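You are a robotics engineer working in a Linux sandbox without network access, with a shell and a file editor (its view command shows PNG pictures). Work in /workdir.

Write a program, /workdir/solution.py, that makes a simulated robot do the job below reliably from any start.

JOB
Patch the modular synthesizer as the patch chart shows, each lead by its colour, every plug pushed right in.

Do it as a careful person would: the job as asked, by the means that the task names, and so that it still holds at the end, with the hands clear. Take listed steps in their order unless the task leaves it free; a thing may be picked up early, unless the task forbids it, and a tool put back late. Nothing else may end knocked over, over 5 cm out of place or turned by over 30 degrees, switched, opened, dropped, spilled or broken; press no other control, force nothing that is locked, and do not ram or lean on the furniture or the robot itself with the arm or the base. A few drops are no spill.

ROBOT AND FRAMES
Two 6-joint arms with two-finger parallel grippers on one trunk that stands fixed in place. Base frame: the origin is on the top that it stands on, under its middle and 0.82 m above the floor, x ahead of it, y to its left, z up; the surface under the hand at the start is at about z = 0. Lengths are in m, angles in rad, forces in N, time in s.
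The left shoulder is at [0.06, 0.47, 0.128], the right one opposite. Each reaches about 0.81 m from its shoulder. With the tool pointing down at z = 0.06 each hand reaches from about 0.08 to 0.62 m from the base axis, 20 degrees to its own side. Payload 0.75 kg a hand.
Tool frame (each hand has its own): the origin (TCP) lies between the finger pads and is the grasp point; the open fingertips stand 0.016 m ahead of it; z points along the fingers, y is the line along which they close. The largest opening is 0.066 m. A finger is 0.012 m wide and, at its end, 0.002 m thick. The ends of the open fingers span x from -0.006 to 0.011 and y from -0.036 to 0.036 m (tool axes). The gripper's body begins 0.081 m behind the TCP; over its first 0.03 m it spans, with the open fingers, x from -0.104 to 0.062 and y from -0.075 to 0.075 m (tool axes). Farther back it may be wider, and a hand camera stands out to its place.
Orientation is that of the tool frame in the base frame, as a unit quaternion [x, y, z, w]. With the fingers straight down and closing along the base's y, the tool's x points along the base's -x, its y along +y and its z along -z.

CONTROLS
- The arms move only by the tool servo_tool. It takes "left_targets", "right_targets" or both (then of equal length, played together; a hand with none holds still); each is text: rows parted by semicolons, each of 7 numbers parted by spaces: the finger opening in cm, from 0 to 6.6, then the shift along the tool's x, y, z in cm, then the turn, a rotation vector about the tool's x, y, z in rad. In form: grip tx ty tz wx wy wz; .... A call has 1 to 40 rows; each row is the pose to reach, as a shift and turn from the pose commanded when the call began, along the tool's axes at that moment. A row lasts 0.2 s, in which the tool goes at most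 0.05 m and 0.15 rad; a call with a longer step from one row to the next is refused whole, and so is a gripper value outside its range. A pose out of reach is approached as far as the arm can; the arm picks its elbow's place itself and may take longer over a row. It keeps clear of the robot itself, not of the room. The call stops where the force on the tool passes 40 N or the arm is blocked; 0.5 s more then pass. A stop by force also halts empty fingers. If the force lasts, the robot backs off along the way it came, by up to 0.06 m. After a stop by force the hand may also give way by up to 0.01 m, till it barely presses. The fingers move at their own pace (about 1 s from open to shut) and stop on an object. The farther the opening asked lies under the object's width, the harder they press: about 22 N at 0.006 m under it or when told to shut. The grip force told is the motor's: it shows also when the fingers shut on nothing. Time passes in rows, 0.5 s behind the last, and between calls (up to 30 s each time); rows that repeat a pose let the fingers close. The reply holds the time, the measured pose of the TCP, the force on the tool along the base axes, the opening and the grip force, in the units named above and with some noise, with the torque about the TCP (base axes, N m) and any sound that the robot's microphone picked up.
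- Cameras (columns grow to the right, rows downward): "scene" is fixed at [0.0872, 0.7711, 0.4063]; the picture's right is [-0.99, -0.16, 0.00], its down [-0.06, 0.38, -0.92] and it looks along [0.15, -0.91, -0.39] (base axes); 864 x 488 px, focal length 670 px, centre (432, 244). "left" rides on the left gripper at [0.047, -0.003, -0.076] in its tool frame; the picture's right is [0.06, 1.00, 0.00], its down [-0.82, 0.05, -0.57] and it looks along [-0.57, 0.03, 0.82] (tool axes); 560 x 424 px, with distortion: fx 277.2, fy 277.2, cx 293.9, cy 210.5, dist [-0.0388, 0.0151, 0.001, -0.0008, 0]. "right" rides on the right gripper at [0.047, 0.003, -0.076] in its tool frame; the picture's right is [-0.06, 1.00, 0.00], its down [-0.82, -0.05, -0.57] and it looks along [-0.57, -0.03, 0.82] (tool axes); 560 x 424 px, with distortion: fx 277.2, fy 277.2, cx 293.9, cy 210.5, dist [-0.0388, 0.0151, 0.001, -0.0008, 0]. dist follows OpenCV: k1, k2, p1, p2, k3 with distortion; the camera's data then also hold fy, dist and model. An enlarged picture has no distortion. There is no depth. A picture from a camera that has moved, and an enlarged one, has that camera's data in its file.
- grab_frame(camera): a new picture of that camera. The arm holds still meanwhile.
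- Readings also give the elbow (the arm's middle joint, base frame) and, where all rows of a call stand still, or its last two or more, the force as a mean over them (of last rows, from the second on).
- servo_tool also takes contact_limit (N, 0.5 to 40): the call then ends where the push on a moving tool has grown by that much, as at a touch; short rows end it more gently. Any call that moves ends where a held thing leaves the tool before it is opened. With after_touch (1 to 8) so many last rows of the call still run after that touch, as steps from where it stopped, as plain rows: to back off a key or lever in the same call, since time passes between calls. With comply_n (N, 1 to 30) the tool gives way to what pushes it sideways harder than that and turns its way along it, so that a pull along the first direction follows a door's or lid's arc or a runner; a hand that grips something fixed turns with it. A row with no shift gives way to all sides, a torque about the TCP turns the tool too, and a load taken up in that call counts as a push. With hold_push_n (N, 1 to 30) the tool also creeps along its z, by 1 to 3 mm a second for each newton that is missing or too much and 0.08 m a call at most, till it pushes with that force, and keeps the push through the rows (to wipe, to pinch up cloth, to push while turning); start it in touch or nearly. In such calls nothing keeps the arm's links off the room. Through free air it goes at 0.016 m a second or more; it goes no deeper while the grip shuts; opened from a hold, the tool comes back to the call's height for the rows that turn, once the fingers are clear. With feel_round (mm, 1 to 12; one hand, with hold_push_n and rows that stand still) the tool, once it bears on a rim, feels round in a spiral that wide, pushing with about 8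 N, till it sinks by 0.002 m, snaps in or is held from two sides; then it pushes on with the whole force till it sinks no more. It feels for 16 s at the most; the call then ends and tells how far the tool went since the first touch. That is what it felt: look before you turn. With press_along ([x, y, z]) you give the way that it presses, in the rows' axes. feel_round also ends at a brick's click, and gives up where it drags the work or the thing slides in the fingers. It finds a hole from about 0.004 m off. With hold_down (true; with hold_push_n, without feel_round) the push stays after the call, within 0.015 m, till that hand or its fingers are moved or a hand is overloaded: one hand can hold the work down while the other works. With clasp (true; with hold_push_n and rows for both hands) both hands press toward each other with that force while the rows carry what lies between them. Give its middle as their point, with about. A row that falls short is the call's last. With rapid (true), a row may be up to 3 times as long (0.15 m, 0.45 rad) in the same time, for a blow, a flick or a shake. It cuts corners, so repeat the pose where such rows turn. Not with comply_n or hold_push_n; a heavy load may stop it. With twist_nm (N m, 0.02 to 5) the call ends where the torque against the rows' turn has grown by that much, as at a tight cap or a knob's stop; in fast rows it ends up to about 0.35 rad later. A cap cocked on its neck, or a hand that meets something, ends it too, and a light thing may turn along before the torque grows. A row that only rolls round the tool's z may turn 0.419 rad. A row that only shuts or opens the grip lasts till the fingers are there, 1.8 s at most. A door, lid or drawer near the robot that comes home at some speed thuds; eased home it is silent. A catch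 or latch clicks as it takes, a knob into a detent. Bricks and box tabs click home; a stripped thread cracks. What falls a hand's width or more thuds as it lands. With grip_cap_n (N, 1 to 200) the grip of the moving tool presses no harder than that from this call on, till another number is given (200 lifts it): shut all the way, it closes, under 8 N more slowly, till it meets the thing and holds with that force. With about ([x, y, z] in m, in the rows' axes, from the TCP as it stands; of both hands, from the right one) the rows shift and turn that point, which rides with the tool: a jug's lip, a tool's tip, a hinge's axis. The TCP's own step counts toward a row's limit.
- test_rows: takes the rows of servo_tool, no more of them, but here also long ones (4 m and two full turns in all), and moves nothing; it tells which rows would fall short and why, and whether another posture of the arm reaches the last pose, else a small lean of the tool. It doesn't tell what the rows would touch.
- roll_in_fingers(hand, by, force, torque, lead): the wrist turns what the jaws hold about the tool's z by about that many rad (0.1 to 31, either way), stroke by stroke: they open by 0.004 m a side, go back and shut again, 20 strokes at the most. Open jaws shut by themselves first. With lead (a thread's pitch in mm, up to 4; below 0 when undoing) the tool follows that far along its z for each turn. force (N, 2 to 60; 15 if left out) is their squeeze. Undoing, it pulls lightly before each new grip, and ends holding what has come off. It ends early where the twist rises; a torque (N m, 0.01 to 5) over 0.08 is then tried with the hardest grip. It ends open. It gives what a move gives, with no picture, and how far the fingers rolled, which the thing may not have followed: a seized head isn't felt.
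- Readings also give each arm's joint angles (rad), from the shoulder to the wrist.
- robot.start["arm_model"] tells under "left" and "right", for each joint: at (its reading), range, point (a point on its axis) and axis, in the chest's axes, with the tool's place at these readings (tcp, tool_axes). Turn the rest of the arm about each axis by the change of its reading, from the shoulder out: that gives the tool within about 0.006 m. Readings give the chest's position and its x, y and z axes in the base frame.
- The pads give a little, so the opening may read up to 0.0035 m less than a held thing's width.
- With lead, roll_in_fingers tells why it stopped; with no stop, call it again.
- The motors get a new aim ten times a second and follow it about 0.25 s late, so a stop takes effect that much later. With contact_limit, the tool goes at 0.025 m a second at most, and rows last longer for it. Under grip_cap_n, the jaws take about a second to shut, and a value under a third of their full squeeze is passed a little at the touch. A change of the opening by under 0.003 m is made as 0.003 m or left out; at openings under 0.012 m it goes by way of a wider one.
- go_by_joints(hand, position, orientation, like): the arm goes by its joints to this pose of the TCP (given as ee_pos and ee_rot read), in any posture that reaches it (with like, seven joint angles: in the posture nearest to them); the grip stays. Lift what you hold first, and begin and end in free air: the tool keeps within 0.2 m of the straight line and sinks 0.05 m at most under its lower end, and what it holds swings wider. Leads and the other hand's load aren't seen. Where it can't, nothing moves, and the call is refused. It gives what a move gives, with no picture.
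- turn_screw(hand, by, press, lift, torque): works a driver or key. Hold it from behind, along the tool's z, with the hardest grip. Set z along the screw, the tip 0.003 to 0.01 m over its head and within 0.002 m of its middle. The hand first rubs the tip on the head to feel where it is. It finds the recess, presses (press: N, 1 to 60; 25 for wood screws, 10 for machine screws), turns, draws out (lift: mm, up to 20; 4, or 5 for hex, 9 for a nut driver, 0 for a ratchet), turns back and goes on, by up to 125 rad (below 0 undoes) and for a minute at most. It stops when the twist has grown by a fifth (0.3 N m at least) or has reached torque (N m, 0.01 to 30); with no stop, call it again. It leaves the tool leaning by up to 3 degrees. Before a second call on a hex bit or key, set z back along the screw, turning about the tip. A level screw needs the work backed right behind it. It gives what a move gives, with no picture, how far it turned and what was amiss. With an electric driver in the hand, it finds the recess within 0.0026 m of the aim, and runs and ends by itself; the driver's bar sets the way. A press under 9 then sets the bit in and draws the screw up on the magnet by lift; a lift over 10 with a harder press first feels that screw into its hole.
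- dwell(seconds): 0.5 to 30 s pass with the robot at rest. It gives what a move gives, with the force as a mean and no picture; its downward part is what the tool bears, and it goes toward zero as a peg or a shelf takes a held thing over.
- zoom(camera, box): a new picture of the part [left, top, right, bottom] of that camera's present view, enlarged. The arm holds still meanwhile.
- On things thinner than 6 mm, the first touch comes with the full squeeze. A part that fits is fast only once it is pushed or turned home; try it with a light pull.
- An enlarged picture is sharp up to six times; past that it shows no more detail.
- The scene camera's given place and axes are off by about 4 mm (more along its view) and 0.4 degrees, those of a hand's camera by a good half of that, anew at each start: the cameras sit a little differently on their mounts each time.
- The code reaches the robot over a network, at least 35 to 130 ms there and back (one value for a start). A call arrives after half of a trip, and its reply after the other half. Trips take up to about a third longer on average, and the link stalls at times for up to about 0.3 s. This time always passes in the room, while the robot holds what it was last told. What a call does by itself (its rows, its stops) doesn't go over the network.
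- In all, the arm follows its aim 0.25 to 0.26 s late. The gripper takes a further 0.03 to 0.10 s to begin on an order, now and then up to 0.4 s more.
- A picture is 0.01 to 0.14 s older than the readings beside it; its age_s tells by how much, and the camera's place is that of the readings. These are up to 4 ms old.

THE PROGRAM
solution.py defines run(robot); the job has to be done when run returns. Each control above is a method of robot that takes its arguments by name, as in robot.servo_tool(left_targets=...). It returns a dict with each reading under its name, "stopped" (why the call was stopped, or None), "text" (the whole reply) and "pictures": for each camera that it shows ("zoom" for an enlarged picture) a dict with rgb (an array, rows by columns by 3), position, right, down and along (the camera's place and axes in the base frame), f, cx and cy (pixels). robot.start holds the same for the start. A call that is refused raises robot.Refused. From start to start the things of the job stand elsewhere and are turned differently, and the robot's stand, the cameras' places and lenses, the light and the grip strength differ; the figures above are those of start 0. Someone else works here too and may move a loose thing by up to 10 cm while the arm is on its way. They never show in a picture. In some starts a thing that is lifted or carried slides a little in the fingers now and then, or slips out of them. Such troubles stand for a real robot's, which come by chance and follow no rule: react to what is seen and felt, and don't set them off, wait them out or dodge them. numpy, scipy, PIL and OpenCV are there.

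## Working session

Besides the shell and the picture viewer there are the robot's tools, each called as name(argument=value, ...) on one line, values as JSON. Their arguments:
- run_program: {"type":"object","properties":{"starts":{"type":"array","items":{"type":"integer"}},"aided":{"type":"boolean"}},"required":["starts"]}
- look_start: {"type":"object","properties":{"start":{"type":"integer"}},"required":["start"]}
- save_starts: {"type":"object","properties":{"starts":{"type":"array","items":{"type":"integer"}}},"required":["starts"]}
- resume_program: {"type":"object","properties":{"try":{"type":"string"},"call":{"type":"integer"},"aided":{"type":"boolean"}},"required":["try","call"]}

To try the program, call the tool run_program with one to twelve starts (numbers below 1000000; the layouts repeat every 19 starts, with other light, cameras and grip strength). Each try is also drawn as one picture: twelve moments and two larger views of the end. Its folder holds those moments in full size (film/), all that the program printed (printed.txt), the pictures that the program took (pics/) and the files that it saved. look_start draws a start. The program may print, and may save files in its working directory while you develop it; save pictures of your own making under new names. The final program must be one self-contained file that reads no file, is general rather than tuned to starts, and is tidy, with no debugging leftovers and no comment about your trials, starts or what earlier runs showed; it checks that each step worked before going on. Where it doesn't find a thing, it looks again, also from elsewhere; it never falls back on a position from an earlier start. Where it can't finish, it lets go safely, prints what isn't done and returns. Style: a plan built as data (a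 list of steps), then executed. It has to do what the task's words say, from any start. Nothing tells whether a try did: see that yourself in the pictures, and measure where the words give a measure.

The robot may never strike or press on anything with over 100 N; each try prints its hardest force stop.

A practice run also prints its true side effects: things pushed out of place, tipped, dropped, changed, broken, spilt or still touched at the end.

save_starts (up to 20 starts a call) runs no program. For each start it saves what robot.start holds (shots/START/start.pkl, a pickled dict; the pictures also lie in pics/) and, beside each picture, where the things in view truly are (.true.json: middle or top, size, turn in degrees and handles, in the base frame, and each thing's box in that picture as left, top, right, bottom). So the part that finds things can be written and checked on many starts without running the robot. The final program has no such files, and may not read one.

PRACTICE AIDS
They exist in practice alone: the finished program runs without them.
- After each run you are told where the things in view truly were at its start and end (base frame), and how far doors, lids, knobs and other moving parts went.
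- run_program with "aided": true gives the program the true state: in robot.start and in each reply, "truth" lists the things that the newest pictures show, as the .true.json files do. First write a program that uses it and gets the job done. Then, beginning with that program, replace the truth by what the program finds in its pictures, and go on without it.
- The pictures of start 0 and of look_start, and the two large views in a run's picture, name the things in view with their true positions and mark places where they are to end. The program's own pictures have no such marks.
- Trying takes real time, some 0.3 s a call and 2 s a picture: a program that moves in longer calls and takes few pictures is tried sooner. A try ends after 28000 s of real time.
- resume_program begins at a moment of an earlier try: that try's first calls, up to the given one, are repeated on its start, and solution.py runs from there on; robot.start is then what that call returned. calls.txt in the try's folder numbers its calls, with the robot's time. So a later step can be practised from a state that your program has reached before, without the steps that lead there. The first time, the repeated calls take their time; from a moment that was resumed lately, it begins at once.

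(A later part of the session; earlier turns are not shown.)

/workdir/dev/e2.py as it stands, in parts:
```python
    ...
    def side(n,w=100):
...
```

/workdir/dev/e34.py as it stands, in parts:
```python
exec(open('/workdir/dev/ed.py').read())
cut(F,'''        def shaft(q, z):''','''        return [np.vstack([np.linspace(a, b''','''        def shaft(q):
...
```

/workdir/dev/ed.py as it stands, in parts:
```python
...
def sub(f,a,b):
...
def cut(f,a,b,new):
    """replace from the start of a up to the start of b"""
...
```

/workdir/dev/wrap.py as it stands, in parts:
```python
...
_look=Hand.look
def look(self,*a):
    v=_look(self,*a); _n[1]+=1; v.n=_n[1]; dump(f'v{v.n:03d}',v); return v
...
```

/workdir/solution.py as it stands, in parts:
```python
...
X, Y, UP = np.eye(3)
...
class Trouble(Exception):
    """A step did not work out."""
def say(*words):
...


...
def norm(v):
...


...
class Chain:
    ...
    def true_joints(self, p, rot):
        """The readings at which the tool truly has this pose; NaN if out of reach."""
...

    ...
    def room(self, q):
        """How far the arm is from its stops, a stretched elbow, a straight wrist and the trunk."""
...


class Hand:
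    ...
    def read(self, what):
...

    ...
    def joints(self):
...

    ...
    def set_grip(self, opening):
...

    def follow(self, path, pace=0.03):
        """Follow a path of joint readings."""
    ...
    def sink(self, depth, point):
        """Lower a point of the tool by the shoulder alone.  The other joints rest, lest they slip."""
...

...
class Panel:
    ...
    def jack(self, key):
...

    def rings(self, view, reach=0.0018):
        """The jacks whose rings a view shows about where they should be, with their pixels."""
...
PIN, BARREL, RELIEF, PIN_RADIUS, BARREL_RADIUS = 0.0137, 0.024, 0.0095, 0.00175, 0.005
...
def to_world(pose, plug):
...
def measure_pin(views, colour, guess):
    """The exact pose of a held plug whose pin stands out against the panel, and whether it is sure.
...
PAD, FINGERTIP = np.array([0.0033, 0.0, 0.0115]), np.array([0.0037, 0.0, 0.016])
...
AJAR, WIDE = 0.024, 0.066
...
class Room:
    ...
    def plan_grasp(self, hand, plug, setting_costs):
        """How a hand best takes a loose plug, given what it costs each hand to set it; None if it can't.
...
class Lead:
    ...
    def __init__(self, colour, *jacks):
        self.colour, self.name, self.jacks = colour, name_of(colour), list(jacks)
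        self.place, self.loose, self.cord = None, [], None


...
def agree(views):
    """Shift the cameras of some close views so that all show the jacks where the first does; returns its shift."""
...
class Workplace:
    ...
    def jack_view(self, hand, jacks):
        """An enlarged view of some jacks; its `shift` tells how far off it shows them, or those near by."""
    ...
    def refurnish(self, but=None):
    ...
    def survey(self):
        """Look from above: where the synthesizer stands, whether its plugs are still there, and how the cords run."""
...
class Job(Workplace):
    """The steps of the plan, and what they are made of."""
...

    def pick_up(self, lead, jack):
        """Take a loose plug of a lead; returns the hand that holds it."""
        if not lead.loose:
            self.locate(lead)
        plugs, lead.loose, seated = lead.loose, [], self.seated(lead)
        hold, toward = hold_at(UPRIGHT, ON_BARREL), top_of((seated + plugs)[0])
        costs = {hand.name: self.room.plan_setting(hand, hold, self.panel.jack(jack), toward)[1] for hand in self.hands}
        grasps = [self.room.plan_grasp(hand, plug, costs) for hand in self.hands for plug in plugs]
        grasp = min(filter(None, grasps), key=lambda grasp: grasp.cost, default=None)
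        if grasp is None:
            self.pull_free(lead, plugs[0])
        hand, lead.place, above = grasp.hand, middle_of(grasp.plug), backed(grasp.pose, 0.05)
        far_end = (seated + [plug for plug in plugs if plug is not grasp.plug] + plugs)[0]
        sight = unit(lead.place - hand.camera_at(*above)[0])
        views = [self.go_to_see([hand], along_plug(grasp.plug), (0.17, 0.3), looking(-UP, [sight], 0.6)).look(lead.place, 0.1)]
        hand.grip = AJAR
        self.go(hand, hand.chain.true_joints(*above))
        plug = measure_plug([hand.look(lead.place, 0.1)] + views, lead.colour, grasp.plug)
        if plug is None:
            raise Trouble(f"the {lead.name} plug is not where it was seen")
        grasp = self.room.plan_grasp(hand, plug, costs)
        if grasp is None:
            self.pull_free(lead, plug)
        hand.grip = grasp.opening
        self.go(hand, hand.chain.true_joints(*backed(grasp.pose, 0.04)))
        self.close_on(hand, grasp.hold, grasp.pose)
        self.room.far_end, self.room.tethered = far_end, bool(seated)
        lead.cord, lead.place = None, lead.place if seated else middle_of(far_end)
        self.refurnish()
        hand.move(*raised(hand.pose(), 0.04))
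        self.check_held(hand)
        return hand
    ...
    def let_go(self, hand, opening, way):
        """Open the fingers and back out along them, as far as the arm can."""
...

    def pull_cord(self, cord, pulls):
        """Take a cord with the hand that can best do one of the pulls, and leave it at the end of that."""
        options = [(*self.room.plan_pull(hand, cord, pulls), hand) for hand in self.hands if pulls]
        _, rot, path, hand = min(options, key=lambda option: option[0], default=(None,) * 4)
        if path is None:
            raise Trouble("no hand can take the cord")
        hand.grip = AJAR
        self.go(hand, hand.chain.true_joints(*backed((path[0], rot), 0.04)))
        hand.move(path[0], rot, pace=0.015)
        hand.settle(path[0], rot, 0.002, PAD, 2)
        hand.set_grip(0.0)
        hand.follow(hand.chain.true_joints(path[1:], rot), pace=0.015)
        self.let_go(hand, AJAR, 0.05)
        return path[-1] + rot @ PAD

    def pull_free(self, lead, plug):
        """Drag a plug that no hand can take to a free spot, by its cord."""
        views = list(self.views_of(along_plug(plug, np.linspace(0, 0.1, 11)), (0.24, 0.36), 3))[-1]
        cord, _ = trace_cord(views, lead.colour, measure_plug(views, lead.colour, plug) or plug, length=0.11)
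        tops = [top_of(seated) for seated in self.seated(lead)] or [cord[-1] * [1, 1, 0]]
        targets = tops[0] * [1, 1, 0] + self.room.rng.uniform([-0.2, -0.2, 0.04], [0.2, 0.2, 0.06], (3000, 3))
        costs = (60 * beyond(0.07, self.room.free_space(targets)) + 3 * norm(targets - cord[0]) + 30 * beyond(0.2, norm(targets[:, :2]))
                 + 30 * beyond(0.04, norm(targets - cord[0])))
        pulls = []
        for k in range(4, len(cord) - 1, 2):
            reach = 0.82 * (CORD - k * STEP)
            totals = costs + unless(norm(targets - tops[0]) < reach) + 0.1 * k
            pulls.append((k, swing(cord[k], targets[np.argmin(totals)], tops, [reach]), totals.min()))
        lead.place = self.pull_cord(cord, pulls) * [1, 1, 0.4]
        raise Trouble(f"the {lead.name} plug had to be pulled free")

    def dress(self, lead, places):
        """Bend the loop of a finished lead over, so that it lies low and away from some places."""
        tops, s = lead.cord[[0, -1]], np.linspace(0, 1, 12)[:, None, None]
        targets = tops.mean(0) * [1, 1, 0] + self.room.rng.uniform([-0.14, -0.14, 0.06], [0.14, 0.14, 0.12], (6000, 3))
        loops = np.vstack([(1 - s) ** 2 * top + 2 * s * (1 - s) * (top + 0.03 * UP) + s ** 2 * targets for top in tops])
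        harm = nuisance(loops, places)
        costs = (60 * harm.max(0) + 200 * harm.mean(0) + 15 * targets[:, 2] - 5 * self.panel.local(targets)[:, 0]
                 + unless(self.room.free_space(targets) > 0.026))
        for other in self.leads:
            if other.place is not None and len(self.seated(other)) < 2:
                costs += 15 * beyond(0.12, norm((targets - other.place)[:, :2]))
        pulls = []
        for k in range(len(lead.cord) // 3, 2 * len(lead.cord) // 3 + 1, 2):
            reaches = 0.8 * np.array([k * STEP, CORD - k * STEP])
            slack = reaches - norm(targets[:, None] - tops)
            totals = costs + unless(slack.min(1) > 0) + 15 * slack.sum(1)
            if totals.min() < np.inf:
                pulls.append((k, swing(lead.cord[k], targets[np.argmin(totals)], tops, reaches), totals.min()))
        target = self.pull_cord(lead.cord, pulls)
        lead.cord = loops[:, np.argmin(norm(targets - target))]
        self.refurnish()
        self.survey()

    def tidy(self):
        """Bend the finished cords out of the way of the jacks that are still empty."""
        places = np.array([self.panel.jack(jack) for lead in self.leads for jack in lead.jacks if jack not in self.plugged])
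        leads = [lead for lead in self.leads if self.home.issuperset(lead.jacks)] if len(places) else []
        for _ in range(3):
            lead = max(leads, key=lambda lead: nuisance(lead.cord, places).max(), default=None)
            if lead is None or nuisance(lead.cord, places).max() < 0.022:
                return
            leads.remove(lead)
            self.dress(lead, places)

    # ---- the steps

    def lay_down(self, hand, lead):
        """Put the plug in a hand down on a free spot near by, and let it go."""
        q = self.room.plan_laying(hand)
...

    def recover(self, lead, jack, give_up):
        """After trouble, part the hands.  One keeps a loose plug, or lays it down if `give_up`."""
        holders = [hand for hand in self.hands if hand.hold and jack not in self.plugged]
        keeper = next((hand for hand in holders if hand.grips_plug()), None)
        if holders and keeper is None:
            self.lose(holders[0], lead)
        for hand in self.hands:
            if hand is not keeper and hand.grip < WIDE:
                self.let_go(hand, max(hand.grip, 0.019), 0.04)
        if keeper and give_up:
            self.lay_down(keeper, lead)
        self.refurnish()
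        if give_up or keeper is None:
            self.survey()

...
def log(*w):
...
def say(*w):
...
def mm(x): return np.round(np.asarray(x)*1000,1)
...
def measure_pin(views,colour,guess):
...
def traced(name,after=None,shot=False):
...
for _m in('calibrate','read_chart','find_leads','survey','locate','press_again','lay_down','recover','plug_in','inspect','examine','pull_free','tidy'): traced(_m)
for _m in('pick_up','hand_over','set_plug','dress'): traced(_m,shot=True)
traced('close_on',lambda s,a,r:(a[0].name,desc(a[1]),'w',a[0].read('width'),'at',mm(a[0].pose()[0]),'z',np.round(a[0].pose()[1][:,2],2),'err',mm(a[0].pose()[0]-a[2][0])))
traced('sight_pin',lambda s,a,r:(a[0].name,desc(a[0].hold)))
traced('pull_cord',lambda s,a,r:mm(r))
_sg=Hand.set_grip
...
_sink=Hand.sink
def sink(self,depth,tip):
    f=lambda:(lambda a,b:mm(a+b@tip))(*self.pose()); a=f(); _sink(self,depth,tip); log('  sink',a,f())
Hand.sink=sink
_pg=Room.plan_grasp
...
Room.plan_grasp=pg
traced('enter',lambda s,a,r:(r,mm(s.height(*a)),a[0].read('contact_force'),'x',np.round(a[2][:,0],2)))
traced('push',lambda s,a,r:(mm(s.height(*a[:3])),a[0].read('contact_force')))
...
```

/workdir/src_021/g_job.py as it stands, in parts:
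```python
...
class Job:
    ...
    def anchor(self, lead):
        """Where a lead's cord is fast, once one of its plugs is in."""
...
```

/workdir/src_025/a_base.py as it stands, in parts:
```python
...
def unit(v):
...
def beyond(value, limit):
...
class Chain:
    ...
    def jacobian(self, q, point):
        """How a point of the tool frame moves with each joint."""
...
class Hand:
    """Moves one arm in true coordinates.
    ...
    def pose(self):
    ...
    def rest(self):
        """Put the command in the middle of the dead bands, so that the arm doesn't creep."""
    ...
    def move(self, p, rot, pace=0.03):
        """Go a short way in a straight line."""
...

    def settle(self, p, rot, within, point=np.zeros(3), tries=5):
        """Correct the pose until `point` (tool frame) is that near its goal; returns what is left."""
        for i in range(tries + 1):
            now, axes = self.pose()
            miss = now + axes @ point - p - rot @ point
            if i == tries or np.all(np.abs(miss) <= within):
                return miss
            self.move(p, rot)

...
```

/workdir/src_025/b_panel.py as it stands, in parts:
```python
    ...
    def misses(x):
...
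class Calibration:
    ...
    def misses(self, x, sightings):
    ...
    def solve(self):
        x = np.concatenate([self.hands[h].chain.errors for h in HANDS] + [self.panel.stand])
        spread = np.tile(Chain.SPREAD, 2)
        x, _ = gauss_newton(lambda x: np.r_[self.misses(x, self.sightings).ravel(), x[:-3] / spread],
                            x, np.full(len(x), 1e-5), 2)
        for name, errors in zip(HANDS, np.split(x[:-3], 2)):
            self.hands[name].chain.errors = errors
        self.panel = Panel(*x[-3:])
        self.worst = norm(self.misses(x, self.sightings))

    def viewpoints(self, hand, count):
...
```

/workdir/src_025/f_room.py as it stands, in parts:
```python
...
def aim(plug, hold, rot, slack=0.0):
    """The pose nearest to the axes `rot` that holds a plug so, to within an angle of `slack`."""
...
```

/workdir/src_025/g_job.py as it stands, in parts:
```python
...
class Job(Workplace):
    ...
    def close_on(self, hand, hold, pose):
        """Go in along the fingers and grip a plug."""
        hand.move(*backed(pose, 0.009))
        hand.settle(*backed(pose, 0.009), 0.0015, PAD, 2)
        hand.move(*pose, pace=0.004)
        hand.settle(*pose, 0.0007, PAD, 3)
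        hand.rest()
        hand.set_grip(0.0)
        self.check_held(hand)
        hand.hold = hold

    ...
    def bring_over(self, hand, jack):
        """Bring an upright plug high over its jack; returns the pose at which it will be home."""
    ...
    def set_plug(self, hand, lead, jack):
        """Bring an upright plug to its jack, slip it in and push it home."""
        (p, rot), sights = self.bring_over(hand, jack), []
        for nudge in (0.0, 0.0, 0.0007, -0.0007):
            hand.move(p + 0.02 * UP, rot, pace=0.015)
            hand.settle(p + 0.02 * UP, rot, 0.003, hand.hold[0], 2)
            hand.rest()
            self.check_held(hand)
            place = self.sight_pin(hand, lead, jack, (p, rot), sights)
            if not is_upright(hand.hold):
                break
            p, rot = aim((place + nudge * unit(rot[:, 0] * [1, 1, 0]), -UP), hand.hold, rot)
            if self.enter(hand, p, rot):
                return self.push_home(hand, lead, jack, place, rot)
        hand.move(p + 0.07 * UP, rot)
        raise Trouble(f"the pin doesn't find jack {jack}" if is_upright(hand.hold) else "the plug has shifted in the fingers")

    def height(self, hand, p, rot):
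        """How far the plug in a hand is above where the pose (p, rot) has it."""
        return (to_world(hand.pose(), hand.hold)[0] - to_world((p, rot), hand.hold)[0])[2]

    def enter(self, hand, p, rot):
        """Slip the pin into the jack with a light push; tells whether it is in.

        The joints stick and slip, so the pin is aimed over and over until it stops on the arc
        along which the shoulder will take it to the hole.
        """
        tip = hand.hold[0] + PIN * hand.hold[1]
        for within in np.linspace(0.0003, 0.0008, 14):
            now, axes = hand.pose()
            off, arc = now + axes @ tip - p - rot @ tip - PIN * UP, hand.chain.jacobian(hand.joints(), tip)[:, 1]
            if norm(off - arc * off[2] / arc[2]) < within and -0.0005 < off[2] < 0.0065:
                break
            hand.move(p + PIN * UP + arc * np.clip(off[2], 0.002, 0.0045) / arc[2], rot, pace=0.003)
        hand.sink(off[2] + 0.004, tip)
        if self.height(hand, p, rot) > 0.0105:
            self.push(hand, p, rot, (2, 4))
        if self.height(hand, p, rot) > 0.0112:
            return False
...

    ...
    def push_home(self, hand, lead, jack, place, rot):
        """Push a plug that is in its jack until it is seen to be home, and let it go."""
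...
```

```bash
cd /workdir; grep -h -B1 "close_on\|no plug in\|held thing" runs/025_start2*/log.txt | grep " grasp" | sed 's/.*grasp //' | cut -c1-50 | tr '\n' ' '; cat dev/ed.py; cat dev/build.sh; cat > tmp/e.py <<'E'
exec(open('/workdir/dev/ed.py').read())
sub(G,'''    def pull_cord(self, cord, pulls):
        """Take a cord with the hand that can best do one of the pulls, and leave it at the end of that."""
''','''    def pull_cord(self, cord, pulls, anchor):
        """Take a cord with the hand that can best do one of the pulls, and leave it at the end of that.

        The cord springs after the rising fingers and would jam on them, so they lean towards its anchor.
        """
''')
sub(G,'''        self.let_go(hand, AJAR, 0.05)
        return path[-1] + rot @ PAD
''','''        hand.set_grip(AJAR)
        lean = 0.55 * (anchor - path[-1]) * [1, 1, 0] / max(norm((anchor - path[-1])[:2]), 0.11)
        way_out = hand.chain.true_joints(path[-1] + np.arange(0.01, 0.13, 0.01)[:, None] * (UP + lean), rot)
        hand.follow([hand.joints(), *way_out[np.cumprod(hand.chain.room(way_out) > 0.0) > 0]])
        return path[-1] + rot @ PAD
''')
sub(G,'lead.place = self.pull_cord(cord, pulls) * [1, 1, 0.4]','lead.place = self.pull_cord(cord, pulls, tops[0]) * [1, 1, 0.4]')
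sub(G,'''        target = self.pull_cord(lead.cord, pulls)
        lead.cord = loops[:, np.argmin(norm(targets - target))]
        self.refurnish()
        self.survey()
''','''        target = self.pull_cord(lead.cord, pulls, tops.mean(0))
        lead.cord = loops[:, np.argmin(norm(targets - target))]
''')
sub(G,'''            self.dress(lead, places)
''','''            try:
                self.dress(lead, places)
            except Trouble as trouble:
                say(f"{lead.name} lead: {trouble}")
            self.regroup()
''')
sub(G,'''    def recover(self, lead, jack, give_up):''','''    def regroup(self):
        """Open the hands that hold no plug, and see how things stand."""
        for hand in self.hands:
            if hand.hold is None and hand.grip < AJAR:
                self.let_go(hand, AJAR, 0.04)
        self.refurnish()
        self.survey()

    def recover(self, lead, jack, give_up):''')
sub(G,'''        grasps = [self.room.plan_grasp(hand, plug, costs) for hand in self.hands for plug in plugs]
        grasp = min(filter(None, grasps), key=lambda grasp: grasp.cost, default=None)
        if grasp is None:
            self.pull_free(lead, plugs[0])
''','''        grasp = self.choose_grasp(lead, self.hands, plugs, costs)
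''')
sub(G,'''        grasp = self.room.plan_grasp(hand, plug, costs)
        if grasp is None:
            self.pull_free(lead, plug)
''','''        grasp = self.choose_grasp(lead, [hand], [plug], costs)
''')
sub(G,'''    def pick_up(self, lead, jack):''','''    def choose_grasp(self, lead, hands, plugs, setting_costs):
        """The best grasp of one of some loose plugs.  If even that is awkward, the plug is pulled free."""
        grasps = [self.room.plan_grasp(hand, plug, setting_costs) for hand in hands for plug in plugs]
        grasp = min(filter(None, grasps), key=lambda grasp: grasp.cost, default=None)
        if grasp is None or grasp.cost > 16 * 3 ** lead.pulls:
            lead.pulls += 1
            self.pull_free(lead, plugs[0])
            raise Trouble(f"the {lead.name} plug had to be pulled free")
        return grasp

    def pick_up(self, lead, jack):''')
sub(G,''' * [1, 1, 0.4]
        raise Trouble(f"the {lead.name} plug had to be pulled free")
''',''' * [1, 1, 0.4]
''')
sub(G,'self.place, self.loose, self.cord = None, [], None','self.place, self.loose, self.cord, self.pulls = None, [], None, 0')
sub(W,'''def sink(self,depth,tip):
''','''def sink(self,depth,tip):
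    j=_job[0]; v=j.jack_view(self,[j.now]); log('  presink shift',v.n,None if v.shift is None else mm(v.shift[:2]),j.now in j.panel.rings(v,.0025),'way',self.way)
''')
sub(W,'''traced('enter',''','''_sp=Job.set_plug
def sp(self,hand,lead,jack): self.now=jack; self.nowc=lead.colour; return _sp(self,hand,lead,jack)
Job.set_plug=sp
_en=Job.enter
def en(self,hand,*a):
    r=_en(self,hand,*a)
    if not r:
        vs=[self.jack_view(e,[self.now]) for e in (hand,hand.other)]; sh=agree(vs); g=to_world((vs[0].tcp,vs[0].tool_axes),hand.hold); p,s=measure_pin(vs,self.nowc,g)
        log('  stuck at',mm(p[0]+PIN*p[1]-self.panel.jack(self.now)-sh),np.round(p[1],2))
    return r
Job.enter=en
traced('enter',''')
sub(W,"traced('pull_cord',lambda s,a,r:mm(r))","traced('pull_cord',lambda s,a,r:mm(r),shot=True)")
sub(W,"for _m in('pick_up','hand_over','set_plug','dress'): traced(_m,shot=True)","for _m in('pick_up','hand_over','set_plug'): traced(_m,shot=True)\ntraced('dress')")
E
python3 tmp/e.py; dev/build.sh 99 /workdir/runs/025_start26/state05.pkl; python3 -c "import ast;ast.parse(open('/workdir/solution.py').read())"; tail -3 solution.py
```

```text
left ((1.3),'[-5.2 0. 11.5][90. 0.]',(0.024)) {'le left ((2.0),'[-4.9 0. 13.7][105.  0.]',(0.024)) {' right ((1.7),'[-5.2 0. 11.5][90. 0.]',(0.024)) {'l right ((3.4),'[11.8 0. 13.5][-90.  0.]',(0.024)) { left ((1.3),'[-5.2 0. 11.5][90. 0.]',(0.024)) {'le left ((3.8),'[-8. 0. 18.][-60.  0.]',(0.024)) {'le left ((1.0),'[-5.2 0. 11.5][90. 0.]',(0.024)) {'le left ((4.1),'[-4.9 0. 15.7][105.  0.]',(0.009)) {' right ((1.7),'[16.3 0. 11.5][90. 0.]',(0.024)) {'l right ((2.4),'[11.5 0.  9.3][-75.  0.]',(0.009)) { right ((1.7),'[16.3 0. 11.5][90. 0.]',(0.024)) {'l right ((3.8),'[11.5 0. 11.3][-75.  0.]',(0.024)) { left ((1.5),'[-5.2 0. 11.5][90. 0.]',(0.024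)) {'le left ((3.7),'[11.5 0. 11.3][-75.  0.]',(0.009)) {' right ((2.2),'[16.3 0. 11.5][90. 0.]',(0.024)) {'l right ((2.5),'[-5.9 0. 20.7][-45.  0.]',(0.024)) { left ((1.7),'[11.5 0.  9.3][-75.  0.]',(0.024)) {' left ((2.4),'[11.8 0. 11.5][-90.  0.]',(0.024)) {' left ((2.5),'[11.8 0. 13.5][-90.  0.]',(0.024)) {' left ((2.2),'[11.5 0.  9.3][-75.  0.]',(0.024)) {' right ((13.1),'[20.7 0. 18.2][75. 0.]',(0.024)) {' right ((1.7),'[16.3 0. 11.5][90. 0.]',(0.024)) {'l right ((3.3),'[-8. 0. 18.][-60.  0.]',(0.024)) {'l right ((2.0),'[16.3 0. 11.5][90. 0.]',(0.024)) {'l right ((3.6),'[16.3 0. 11.5][90. 0.]',(0.024)) {'l A,B,C,D,E_,F,G=['/workdir/src/'+n for n in ('a_base.py','b_panel.py','c_solids.py','d_plug.py','e_chart.py','f_room.py','g_job.py')]
W='/workdir/dev/wrap.py'
def sub(f,a,b):
    s=open(f).read(); assert s.count(a)==1,(f,a,s.count(a)); open(f,'w').write(s.replace(a,b))
def cut(f,a,b,new):
    """replace from the start of a up to the start of b"""
    s=open(f).read(); assert s.count(a)==1,(f,a,s.count(a)); i=s.index(a); j=s.index(b,i+1) if b else len(s); open(f,'w').write(s[:i]+new+s[j:])
#!/bin/bash
# usage: build.sh STEPS [RESUME] 
cd /workdir; (cat src/*.py dev/wrap.py; echo "STEPS=${1:-99}; RESUME='${2}'; SCENE=${SCENE:-1}") > solution.py; python3 -c "import ast;ast.parse(open('solution.py').read())"
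    except Exception:
        log(traceback.format_exc()); print(traceback.format_exc()[-600:])
STEPS=99; RESUME='/workdir/runs/025_start26/state05.pkl'; SCENE=1
```

resume_program(try="025_start26", call=618)

```text
start 26: the program ran to its end; ended at 2785 s after 1036 calls; force stops 0; side effects: none; picture: runs/026_start26/film.png
truly, at the start (base frame, m): red patch lead middle [0.262, 0.133, 0.01]; red plug middle [0.24, 0.039, 0.013], turned 95.0 degrees; red plug middle [0.284, 0.039, 0.013], turned 53.0 degrees; yellow patch lead middle [0.259, -0.464, 0.01]; yellow plug middle [0.238, -0.37, 0.013], turned 107.0 degrees; yellow plug middle [0.282, -0.371, 0.013], turned 129.0 degrees; blue patch lead middle [0.354, 0.132, 0.01]; blue plug middle [0.332, 0.038, 0.013], turned 150.0 degrees; blue plug middle [0.376, 0.038, 0.013], turned 46.0 degrees; green patch lead middle [0.351, -0.465, 0.01]; green plug middle [0.33, -0.371, 0.013], turned 95.0 degrees; green plug middle [0.374, -0.371, 0.013], turned 98.0 degrees; purple patch lead middle [0.446, 0.132, 0.01]; purple plug middle [0.424, 0.038, 0.013], turned 96.0 degrees; purple plug middle [0.468, 0.038, 0.013], turned 137.0 degrees; orange patch lead middle [0.443, -0.465, 0.01]
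truly, at the end (base frame, m): red patch lead middle [0.414, -0.079, 0.089]; red plug middle [0.365, -0.044, 0.064], turned -130.0 degrees; red plug middle [0.363, -0.092, 0.064], turned -112.0 degrees; yellow patch lead middle [0.392, -0.107, 0.103]; yellow plug middle [0.331, -0.042, 0.064], turned 18.0 degrees; yellow plug middle [0.36, -0.14, 0.064], turned 54.0 degrees; blue patch lead middle [0.355, -0.139, 0.088]; blue plug middle [0.295, -0.088, 0.064], turned -44.0 degrees; blue plug middle [0.357, -0.188, 0.064], turned -52.0 degrees; green patch lead middle [0.322, -0.21, 0.139]; green plug middle [0.326, -0.138, 0.064], turned 61.0 degrees; green plug middle [0.318, -0.282, 0.064], turned 84.0 degrees; purple patch lead middle [0.369, -0.221, 0.093]; purple plug middle [0.323, -0.186, 0.064], turned 1.0 degrees; purple plug middle [0.321, -0.234, 0.064], turned -141.0 degrees; orange patch lead middle [0.348, -0.219, 0.132]
blue lead, jack (3, 0): the right hand was stopped: stopped in row 2 (left hand): the held thing left the tool; the commanded pose is now the measured one; trying again
purple lead, jack (3, 1): the plug has shifted in the fingers; trying again
purple lead, jack (4, 1): the purple plug had to be pulled free; trying again
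orange lead, jack (5, 0): the left hand has no plug in its fingers; trying again
undone []
```

```bash
cd /workdir; grep -E "presink|stuck|sink|enter| pin |SAY|place_panel|dress|pull_|plug_in|REPLY" runs/026_start26/log.txt | sed 's/dtip.*shift/shift/' | cut -c1-150
```

```text
[618 1038s] plug_in blue (3,0)
[652 1099s] REPLY stopped in row 2 (left hand): the held thing left the tool; the commanded pose is now the measured one ['stops so far: 1','stopped i
[653 1100s] SAY blue lead,jack (3,0): the right hand was stopped: stopped in row 2 (left hand): the held thing left the tool; the commanded pose is no
[657 1104s] REPLY None ['heard: thud','stops so far: 1']
[673 1138s]  place_panel (True,[ 338.8,-164.3,-56.8])
[716 1206s]  pin [127,128] True shift [[0.2,0.1],[0.2,0.1]]
[719 1209s]  presink shift 129 [-0.2 0.4] True way [-1. 1. 1. 1. 1. -1.]
[720 1211s]  sink [ 352.5 -188.5  56.9] [ 352.4 -188.6  53.5]
[724 1214s]  pin [130,131] True shift [[0.3,0.3],[0.3,0.3]]
[724 1214s]  stuck at [ 1.6 0.8 -0.7] [-0.01 0.01 -1. ]
[724 1214s]  enter (False,(13.1),[1.5,-2.4,17.8],'x',[ 0.44,-0.76,-0.47])
[732 1223s]  pin [132,133,134] True shift [[-0.1,0.6],[-0.1,0.6]]
[739 1233s]  presink shift 135 [0.1 0.5] True way [-1. -1. -1. -1. 1. 1.]
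[740 1235s]  sink [ 352.6 -187.6  58.4] [ 352. -187.8  53.9]
[744 1237s]  pin [136,137] True shift [[0.1,0.3],[0.1,0.3]]
[744 1237s]  stuck at [ 1.2 1.2 -0.5] [-0.01 0.  -1. ]
[744 1237s]  enter (False,(13.4),[2.4,-1.0,16.0],'x',[ 0.45,-0.76,-0.47])
[752 1248s]  pin [138,139,140] True shift [[0.1,0.4],[0.1,0.4]]
[754 1251s]  presink shift 141 [0.2 0.5] True way [ 1. 0. 1. -1. -1. 1.]
[755 1253s]  sink [ 353.1 -188.8  59.7] [ 351.8 -189.6  53. ]
[757 1255s]  enter (True,(5.7),[1.0,-1.5,9.3],'x',[ 0.45,-0.77,-0.46])
[782 1295s]  place_panel (True,[ 338.8,-164.3,-56.8])
[782 1295s] dress yellow
[789 1316s]  pull_cord [ 435.2 -144.7  76.7]
[801 1337s]  place_panel (True,[ 338.8,-164.3,-56.8])
[801 1337s] dress blue
[811 1364s]  pull_cord [ 422.1 -156.7  79.5]
[823 1386s]  place_panel (True,[ 338.8,-164.3,-56.8])
[823 1386s] plug_in purple (3,1)
[882 1496s]  pin [160,161] True shift [[0.3,0.5],[0.3,0.5]]
[883 1499s] SAY purple lead,jack (3,1): the plug has shifted in the fingers; trying again
[935 1585s]  pin [167,168] True shift [[0.4,0.8],[0.4,0.8]]
[939 1591s]  presink shift 169 [0.1 0.5] True way [ 1. 1. -1. -1. 1. 1.]
[940 1593s]  sink [ 319.2 -185.8  59.2] [ 318.4 -186.5  51. ]
[942 1595s]  enter (True,(5.6),[0.1,0.4,7.8],'x',[-0.84,-0.38,-0.39])
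[967 1632s]  place_panel (True,[ 338.8,-164.3,-56.8])
[975 1653s] plug_in purple (4,1)
[983 1673s] pull_free purple
[1004 1726s]  pull_cord [197.4 -91.9 40.1]
[1005 1726s] SAY purple lead,jack (4,1): the purple plug had to be pulled free; trying again
[1018 1746s]  place_panel (True,[ 338.8,-164.3,-56.8])
[1068 1828s]  pin [194,195] True shift [[0.2,0.5],[0.2,0.5]]
[1078 1840s]  presink shift 196 [0.2 0.4] True way [ 1. 1. 1. -1. -1. 1.]
[1079 1842s]  sink [ 316. -234.7  57.1] [ 315.7 -234.1  53.4]
[1083 1845s]  pin [197,198] True shift [[0.3,0.1],[0.3,0.1]]
[1083 1845s]  stuck at [ 0.7 1.1 -1.2] [-0.03 -0.06 -1. ]
[1083 1845s]  enter (False,(12.6),[-2.0,-2.1,12.0],'x',[-0.16,-0.88,-0.45])
[1091 1857s]  pin [199,200,201] True shift [[0.2,0.2],[0.2,0.2]]
[1096 1864s]  presink shift 202 [0.2 0.5] True way [ 1. -1. 1. -1. -1. 1.]
[1097 1866s]  sink [ 316. -234.3  58.1] [ 314.8 -235.3  51.1]
[1099 1869s]  enter (True,(5.8),[-2.2,-5.0,11.6],'x',[-0.15,-0.84,-0.52])
[1126 1911s]  place_panel (True,[ 338.8,-164.3,-56.8])
[1129 1918s] dress purple
[1138 1939s]  pull_cord [ 429. -229.4  76.6]
[1149 1956s]  place_panel (True,[ 338.8,-164.3,-56.8])
[1149 1956s] plug_in orange (5,0)
[1186 2015s] SAY orange lead,jack (5,0): the left hand has no plug in its fingers; trying again
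[1237 2082s]  pin [223,224] True shift [[0.4,0.8],[0.4,0.8]]
[1244 2091s]  presink shift 225 [0.5 0.7] True way [-1. -1. 1. 1. -1. -1.]
[1245 2093s]  sink [ 347.9 -283.3  59.1] [ 346.8 -284.3  51.2]
[1247 2095s]  enter (True,(5.4),[-0.4,0.2,7.9],'x',[-0.9,-0.08,-0.44])
[1270 2126s]  place_panel (True,[ 338.8,-164.3,-56.8])
[1276 2146s] plug_in orange (3,2)
[1355 2281s]  pin [247,248] True shift [[0.3,0.5],[0.3,0.5]]
[1361 2288s]  presink shift 249 [0. 1.] True way [ 1. -1. 1. -1. -1. 1.]
[1362 2290s]  sink [ 284.3 -184.6  55.4] [ 284.9 -185.2  52. ]
[1364 2292s]  enter (True,(6.5),[-0.9,-0.8,5.6],'x',[-0.53,0.63,-0.57])
[1389 2331s]  place_panel (True,[ 338.8,-164.3,-56.8])
[1389 2331s] dress orange
[1396 2351s]  pull_cord [ 398.4 -180.8  95.1]
[1407 2366s]  place_panel (True,[ 338.8,-164.3,-56.8])
[1413 2379s] plug_in green (5,1)
[1479 2485s]  pin [269,270] True shift [[0.2,0.8],[0.2,0.8]]
[1481 2487s]  presink shift 271 [0.2 1.1] True way [ 1. 1. 1. -1. 1. 1.]
[1482 2489s]  sink [ 312.9 -281.9  56.6] [ 313. -282.9  52.4]
[1484 2492s]  enter (True,(7.0),[2.3,1.6,4.2],'x',[-0.85,0.3,-0.43])
[1511 2532s]  place_panel (True,[ 338.8,-164.3,-56.8])
[1511 2532s] plug_in green (2,1)
[1583 2648s]  pin [286,287] True shift [[0.6,0.8],[0.6,0.8]]
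[1586 2652s]  presink shift 288 [0.1 0.9] True way [ 1. -1. 1. -1. -1. 1.]
[1587 2654s]  sink [ 321.4 -138.1  57.3] [ 321.4 -138.9  51.6]
[1589 2657s]  enter (True,(6.5),[0.1,-0.5,6.7],'x',[-0.57,0.68,-0.46])
[1615 2694s]  place_panel (True,[ 338.8,-164.3,-56.8])
```

```bash
cd /workdir; sed -n 1,14p runs/026_start26/log.txt | cut -c1-200; echo; awk '/plug_in purple \(3,1\)/{f=1} f{print; n++} n>28{exit}' runs/026_start26/log.txt | cut -c1-200; echo; awk '/plug_in orange \(5,0\)/{f=1} f{print; n++} n>22{exit}' runs/026_start26/log.txt | cut -c1-200
```

```text
[618 1038s] STATE 5 call 618
[618 1038s] plug_in blue (3,0)
[618 1038s] pick_up blue (3,0)
[618 1038s]  grasp left ((2.2),'[11.8 0. 11.5][-90.  0.]',(0.024)) {'left': inf,'right': (0.4)}
[618 1038s]  grasp right ((4.4),'[-14.1  0.  16.2][-75.  0.]',(0.015)) {'left': inf,'right': (0.4)}
[627 1062s]  measure [116,115] ([371.3,21.4,13.7],[ 0.95,0.18,-0.27],'d',[ 0.1,0.3,-4.3],[0.97,0.85])
[627 1062s]  grasp left ((3.5),'[11.8 0. 13.5][-90.  0.]',(0.009)) {'left': inf,'right': (0.4)}
[636 1076s]  close_on ('left','[11.8 0. 13.5][-90.  0.]','w',0.0019,'at',[385.4,27.4,23.8],'z',[-0.2,-0.31,-0.93],'err',[ 0.2,-0.3,0.7])
[638 1077s] hand_over left blue (3,0)
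[648 1094s]  measure [117,118] ([278.5, 6.1,179.2],[ 0.21,0.41,-0.89],'d',[-2.1,-0.9,-1.1],[0.95,0.88])
[652 1099s] REPLY stopped in row 2 (left hand): the held thing left the tool; the commanded pose is now the measured one ['stops so far: 1','stopped in row 2 (left hand): the held thing left the tool;
[653 1100s] SAY blue lead,jack (3,0): the right hand was stopped: stopped in row 2 (left hand): the held thing left the tool; the commanded pose is now the measured one; trying again
[653 1100s] recover blue (3,0)
[657 1104s] REPLY None ['heard: thud','stops so far: 1']

[823 1386s] plug_in purple (3,1)
[823 1386s] pick_up purple (3,1)
[823 1386s]  grasp left ((1.2),'[-5.2 0. 11.5][90. 0.]',(0.024)) {'left': inf,'right': (0.3)}
[823 1386s]  grasp left ((1.2),'[-5.2 0. 11.5][90. 0.]',(0.024)) {'left': inf,'right': (0.3)}
[823 1386s]  grasp right None {'left': inf,'right': (0.3)}
[823 1386s]  grasp right None {'left': inf,'right': (0.3)}
[831 1405s]  measure [156,155] ([419.3,27.6,11.7],[-0.01,-1.,0. ],'d',[-0.,-0.8,-1.8],[0.93,0.98])
[831 1405s]  grasp left ((1.8),'[11.5 0.  9.3][-75.  0.]',(0.024)) {'left': inf,'right': (0.3)}
[844 1430s]  close_on ('left','[11.5 0.  9.3][-75.  0.]','w',0.0019,'at',[417.3,17.6,25.3],'z',[-0.,-0.27,-0.96],'err',[-1.8,-1.3,1.6])
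[846 1431s] hand_over left purple (3,1)
[857 1457s]  measure [157,158] ([404.6,86.6,121.9],[-0.6,0.61,-0.52],'d',[-0.1,-1.,1.4],[0.98,0.97])
[866 1467s]  close_on ('right','[ 8.8 0. 23.3][25. 0.]','w',0.0087,'at',[415.7,72.3,129.8],'z',[-0.21,0.63,-0.75],'err',[-2.2,0.9,-6.5])
[870 1471s] set_plug right purple (3,1)
[882 1496s]  measure [160,161] ([ 311.8,-190.4, 80.4],[ 0.,-0.,-1.],'d',[-6.1,-2.3,6.2],[0.9,0.65])
[882 1496s]  pin [160,161] True dtip [-0.5 0.1 -0. ] [1. 0.6] [1. 1.] shift [[0.3,0.5],[0.3,0.5]]
[882 1496s]  sight_pin ('right','[12.2 0.7 14.9][26. 0.]')
[883 1499s] SAY purple lead,jack (3,1): the plug has shifted in the fingers; trying again
[883 1499s] recover purple (3,1)
[883 1499s] hand_over right purple (3,1)
[894 1523s]  measure [162,163] ([453.7,94.5,177.4],[0.93,0.31,0.18],'d',[-0.6,1.3,-0.7],[0.75,0.96])
[899 1529s]  close_on ('left','[10.6 0. 15.8][-120.  0.]','w',0.0019,'at',[467.2,108.4,184.3],'z',[-0.15,-0.87,-0.46],'err',[0.6,1.7,0.1])
[903 1533s] hand_over left purple (3,1)
[912 1547s]  measure [164,165] ([406.8,145.5,122. ],[ 0.7,0.68,-0.2 ],'d',[ 0.1,0.1,-3.6],[0.97,0.96])
[919 1555s]  close_on ('right','[ 8.8 0. 23.3][25. 0.]','w',0.0087,'at',[389.,129.9,130.9],'z',[ 0.75,0.41,-0.52],'err',[0.1,0.5,2.5])
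[923 1559s] set_plug right purple (3,1)
[935 1585s]  measure [167,168] ([ 319.,-186.9, 74.6],[ 0.03,-0.02,-1. ],'d',[2.1,1.3,1.7],[0.64,0.48])
[935 1585s]  pin [167,168] True dtip [ 0.3 0.6 -0.2] [0.6 0.5] [1. 0.5] shift [[0.4,0.8],[0.4,0.8]]
[935 1585s]  sight_pin ('right','[ 5.7 0.5 23.2][23. -1.]')
[939 1591s]  presink shift 169 [0.1 0.5] True way [ 1. 1. -1. -1. 1. 1.]

[1149 1956s] plug_in orange (5,0)
[1149 1956s] pick_up orange (5,0)
[1149 1956s]  grasp left None {'left': inf,'right': (0.6)}
[1149 1956s]  grasp left None {'left': inf,'right': (0.6)}
[1149 1956s]  grasp right ((2.1),'[16.3 0. 11.5][90. 0.]',(0.024)) {'left': inf,'right': (0.6)}
[1149 1956s]  grasp right ((2.1),'[16.3 0. 11.5][90. 0.]',(0.024)) {'left': inf,'right': (0.6)}
[1157 1975s]  measure [215,214] ([ 460.2,-363.3, 12.2],[0.01,1.,0.01],'d',[ 0.3,-0.9,-1.1],[0.92,0.98])
[1157 1975s]  grasp right ((1.9),'[16.3 0. 11.5][90. 0.]',(0.024)) {'left': inf,'right': (0.6)}
[1166 1985s]  close_on ('right','[16.3 0. 11.5][90. 0.]','w',0.0085,'at',[ 461.5,-379.2, 24.4],'z',[ 0.,0.01,-1. ],'err',[1.5,0.6,0.9])
[1168 1987s] hand_over right orange (5,0)
[1177 2004s]  measure [216,217] ([ 355.9,-263.6,229.6],[-0.25,0.4,0.88],'d',[ 0.3,-0.2,-0.8],[0.75,0.83])
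[1186 2015s] SAY orange lead,jack (5,0): the left hand has no plug in its fingers; trying again
[1186 2015s] recover orange (5,0)
[1189 2019s] hand_over right orange (5,0)
[1197 2026s]  measure [218,219] ([ 332.9,-265.6,188.9],[0.,0.38,0.93],'d',[-0.2,3.5,-2.5],[0.53,0.85])
[1206 2037s]  close_on ('left','[10.6 0. 15.8][-120.  0.]','w',0.0019,'at',[ 332.3,-252.4,209.7],'z',[ 0.08,-0.98,-0.19],'err',[ 0.1,-0.6,7.4])
[1210 2040s] hand_over left orange (5,0)
[1220 2061s]  measure [220,221] ([ 228.9,-253.2,183.1],[-0.63,0.75,-0.22],'d',[ 4.,-4.5,1.1],[0.98,0.76])
[1224 2065s]  close_on ('right','[ 8.8 0. 23.3][25. 0.]','w',0.0085,'at',[ 244.3,-271.5,190.2],'z',[-0.36,0.75,-0.56],'err',[0.7,0.5,0. ])
[1228 2069s] set_plug right orange (5,0)
[1237 2082s]  measure [223,224] ([ 346.,-283.4, 74.2],[ 0.04,0.,-1. ],'d',[-0.7,0.5,0.7],[0.68,0.8 ])
[1237 2082s]  pin [223,224] True dtip [-0.9 0. -0.2] [0.7 0.8] [0.8 1. ] shift [[0.4,0.8],[0.4,0.8]]
[1237 2082s]  sight_pin ('right','[ 9.4 0.6 22.5][26. -0.]')
```

```bash
cd /workdir; cat > tmp/e.py <<'E'
exec(open('/workdir/dev/ed.py').read())
sub(G,'''        hand.settle(*pose, 0.0007, PAD, 3)
        hand.rest()
        hand.set_grip(0.0)
''','''        for within in (0.0015, 0.002, 0.003):
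            hand.settle(*pose, 0.0007, PAD, 3)
            hand.rest()
            if norm(hand.miss(*pose, PAD)) < within:
                break
        else:
            raise Trouble(f"the {hand.name} hand doesn't get to the plug")
        hand.set_grip(0.0)
''')
cut(A,'    def settle(self','    def look(self','''    def miss(self, p, rot, point):
        """How far a point of the tool frame is from where the pose (p, rot) has it."""
        now, axes = self.pose()
        return now + axes @ point - p - rot @ point

    def settle(self, p, rot, within, point, tries):
        """Correct the pose until a point of the tool frame is that near its goal."""
        for _ in range(tries):
            if np.abs(self.miss(p, rot, point)).max() > within:
                self.move(p, rot)

''')
sub(G,'''        (p, rot), sights = self.bring_over(hand, jack), []
        for nudge in (0.0, 0.0, 0.0007, -0.0007):
''','''        (p, rot), sights, nudge = self.bring_over(hand, jack), [], np.zeros(3)
        for _ in range(4):
''')
sub(G,'''            p, rot = aim((place + nudge * unit(rot[:, 0] * [1, 1, 0]), -UP), hand.hold, rot)
            if self.enter(hand, p, rot):
                return self.push_home(hand, lead, jack, place, rot)
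''','''            p, rot = aim((place + nudge, -UP), hand.hold, rot)
            if self.enter(hand, p, rot):
                return self.push_home(hand, lead, jack, place, rot)
            nudge -= 0.5 * self.stray(hand, lead, jack)
            nudge -= unit(nudge) * beyond(norm(nudge), 0.0014)
''')
cut(G,'    def height(self','    def enter(self','''    def stray(self, hand, lead, jack):
        """How far beside its jack both cameras see the tip of a pin that didn't go in."""
        views = [self.jack_view(eye, [jack]) for eye in (hand, hand.other)]
        place = self.panel.jack(jack) + agree(views)
        plug, sure = measure_pin(views, lead.colour, to_world((views[0].tcp, views[0].tool_axes), hand.hold))
        return sure * (plug[0] + PIN * plug[1] - place) * [1, 1, 0]

    def height(self, hand, p, rot):
        """How far the plug in a hand is above where the pose (p, rot) has it."""
        return hand.miss(p, rot, hand.hold[0])[2]

''')
sub(G,'''            now, axes = hand.pose()
            off, arc = now + axes @ tip - p - rot @ tip - PIN * UP, hand.chain.jacobian(hand.joints(), tip)[:, 1]
''','''            off, arc = hand.miss(p + PIN * UP, rot, tip), hand.chain.jacobian(hand.joints(), tip)[:, 1]
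''')
sub(G,'''            now, axes = hand.pose()
            side[:2] -= 600 * (now + axes @ pad - p - rot @ pad)[:2]
''','''            side[:2] -= 600 * hand.miss(p, rot, pad)[:2]
''')
sub(W,"""    j=_job[0]; v=j.jack_view(self,[j.now]); log('  presink shift',v.n,None if v.shift is None else mm(v.shift[:2]),j.now in j.panel.rings(v,.0025),'way',self.way)
""","")
cut(W,"_sp=Job.set_plug","traced('enter',","""traced('stray',lambda s,a,r:mm(r))
_miss=Hand.miss; _ms=[]
def miss(self,*a):
    m=_miss(self,*a); c=sys._getframe(1).f_code.co_name
    if c=='close_on' or (c=='settle' and sys._getframe(2).f_code.co_name=='close_on'):
        if not _ms or norm(_ms[-1]-m)>1e-6: _ms.append(m)
        if c=='close_on':
            if norm(m)>.0015: log('  misses',self.name,[mm(x).tolist() for x in _ms],'lead',mm(self.lead[1:3]).tolist())
            _ms.clear()
    return m
Hand.miss=miss
""")
sub(B,"        self.worst = norm(self.misses(x, self.sightings))\n","")
E
python3 tmp/e.py; grep -n "settle(" src/*.py; grep -n worst src/*.py dev/wrap.py; dev/build.sh 99
```

```text
src/a_base.py:379:    def settle(self, p, rot, within, point, tries):
src/g_job.py:315:        hand.settle(*backed(pose, 0.009), 0.0015, PAD, 2)
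src/g_job.py:318:            hand.settle(*pose, 0.0007, PAD, 3)
src/g_job.py:417:            hand.settle(p + 0.02 * UP, rot, 0.003, hand.hold[0], 2)
src/g_job.py:539:        hand.settle(path[0], rot, 0.002, PAD, 2)
```

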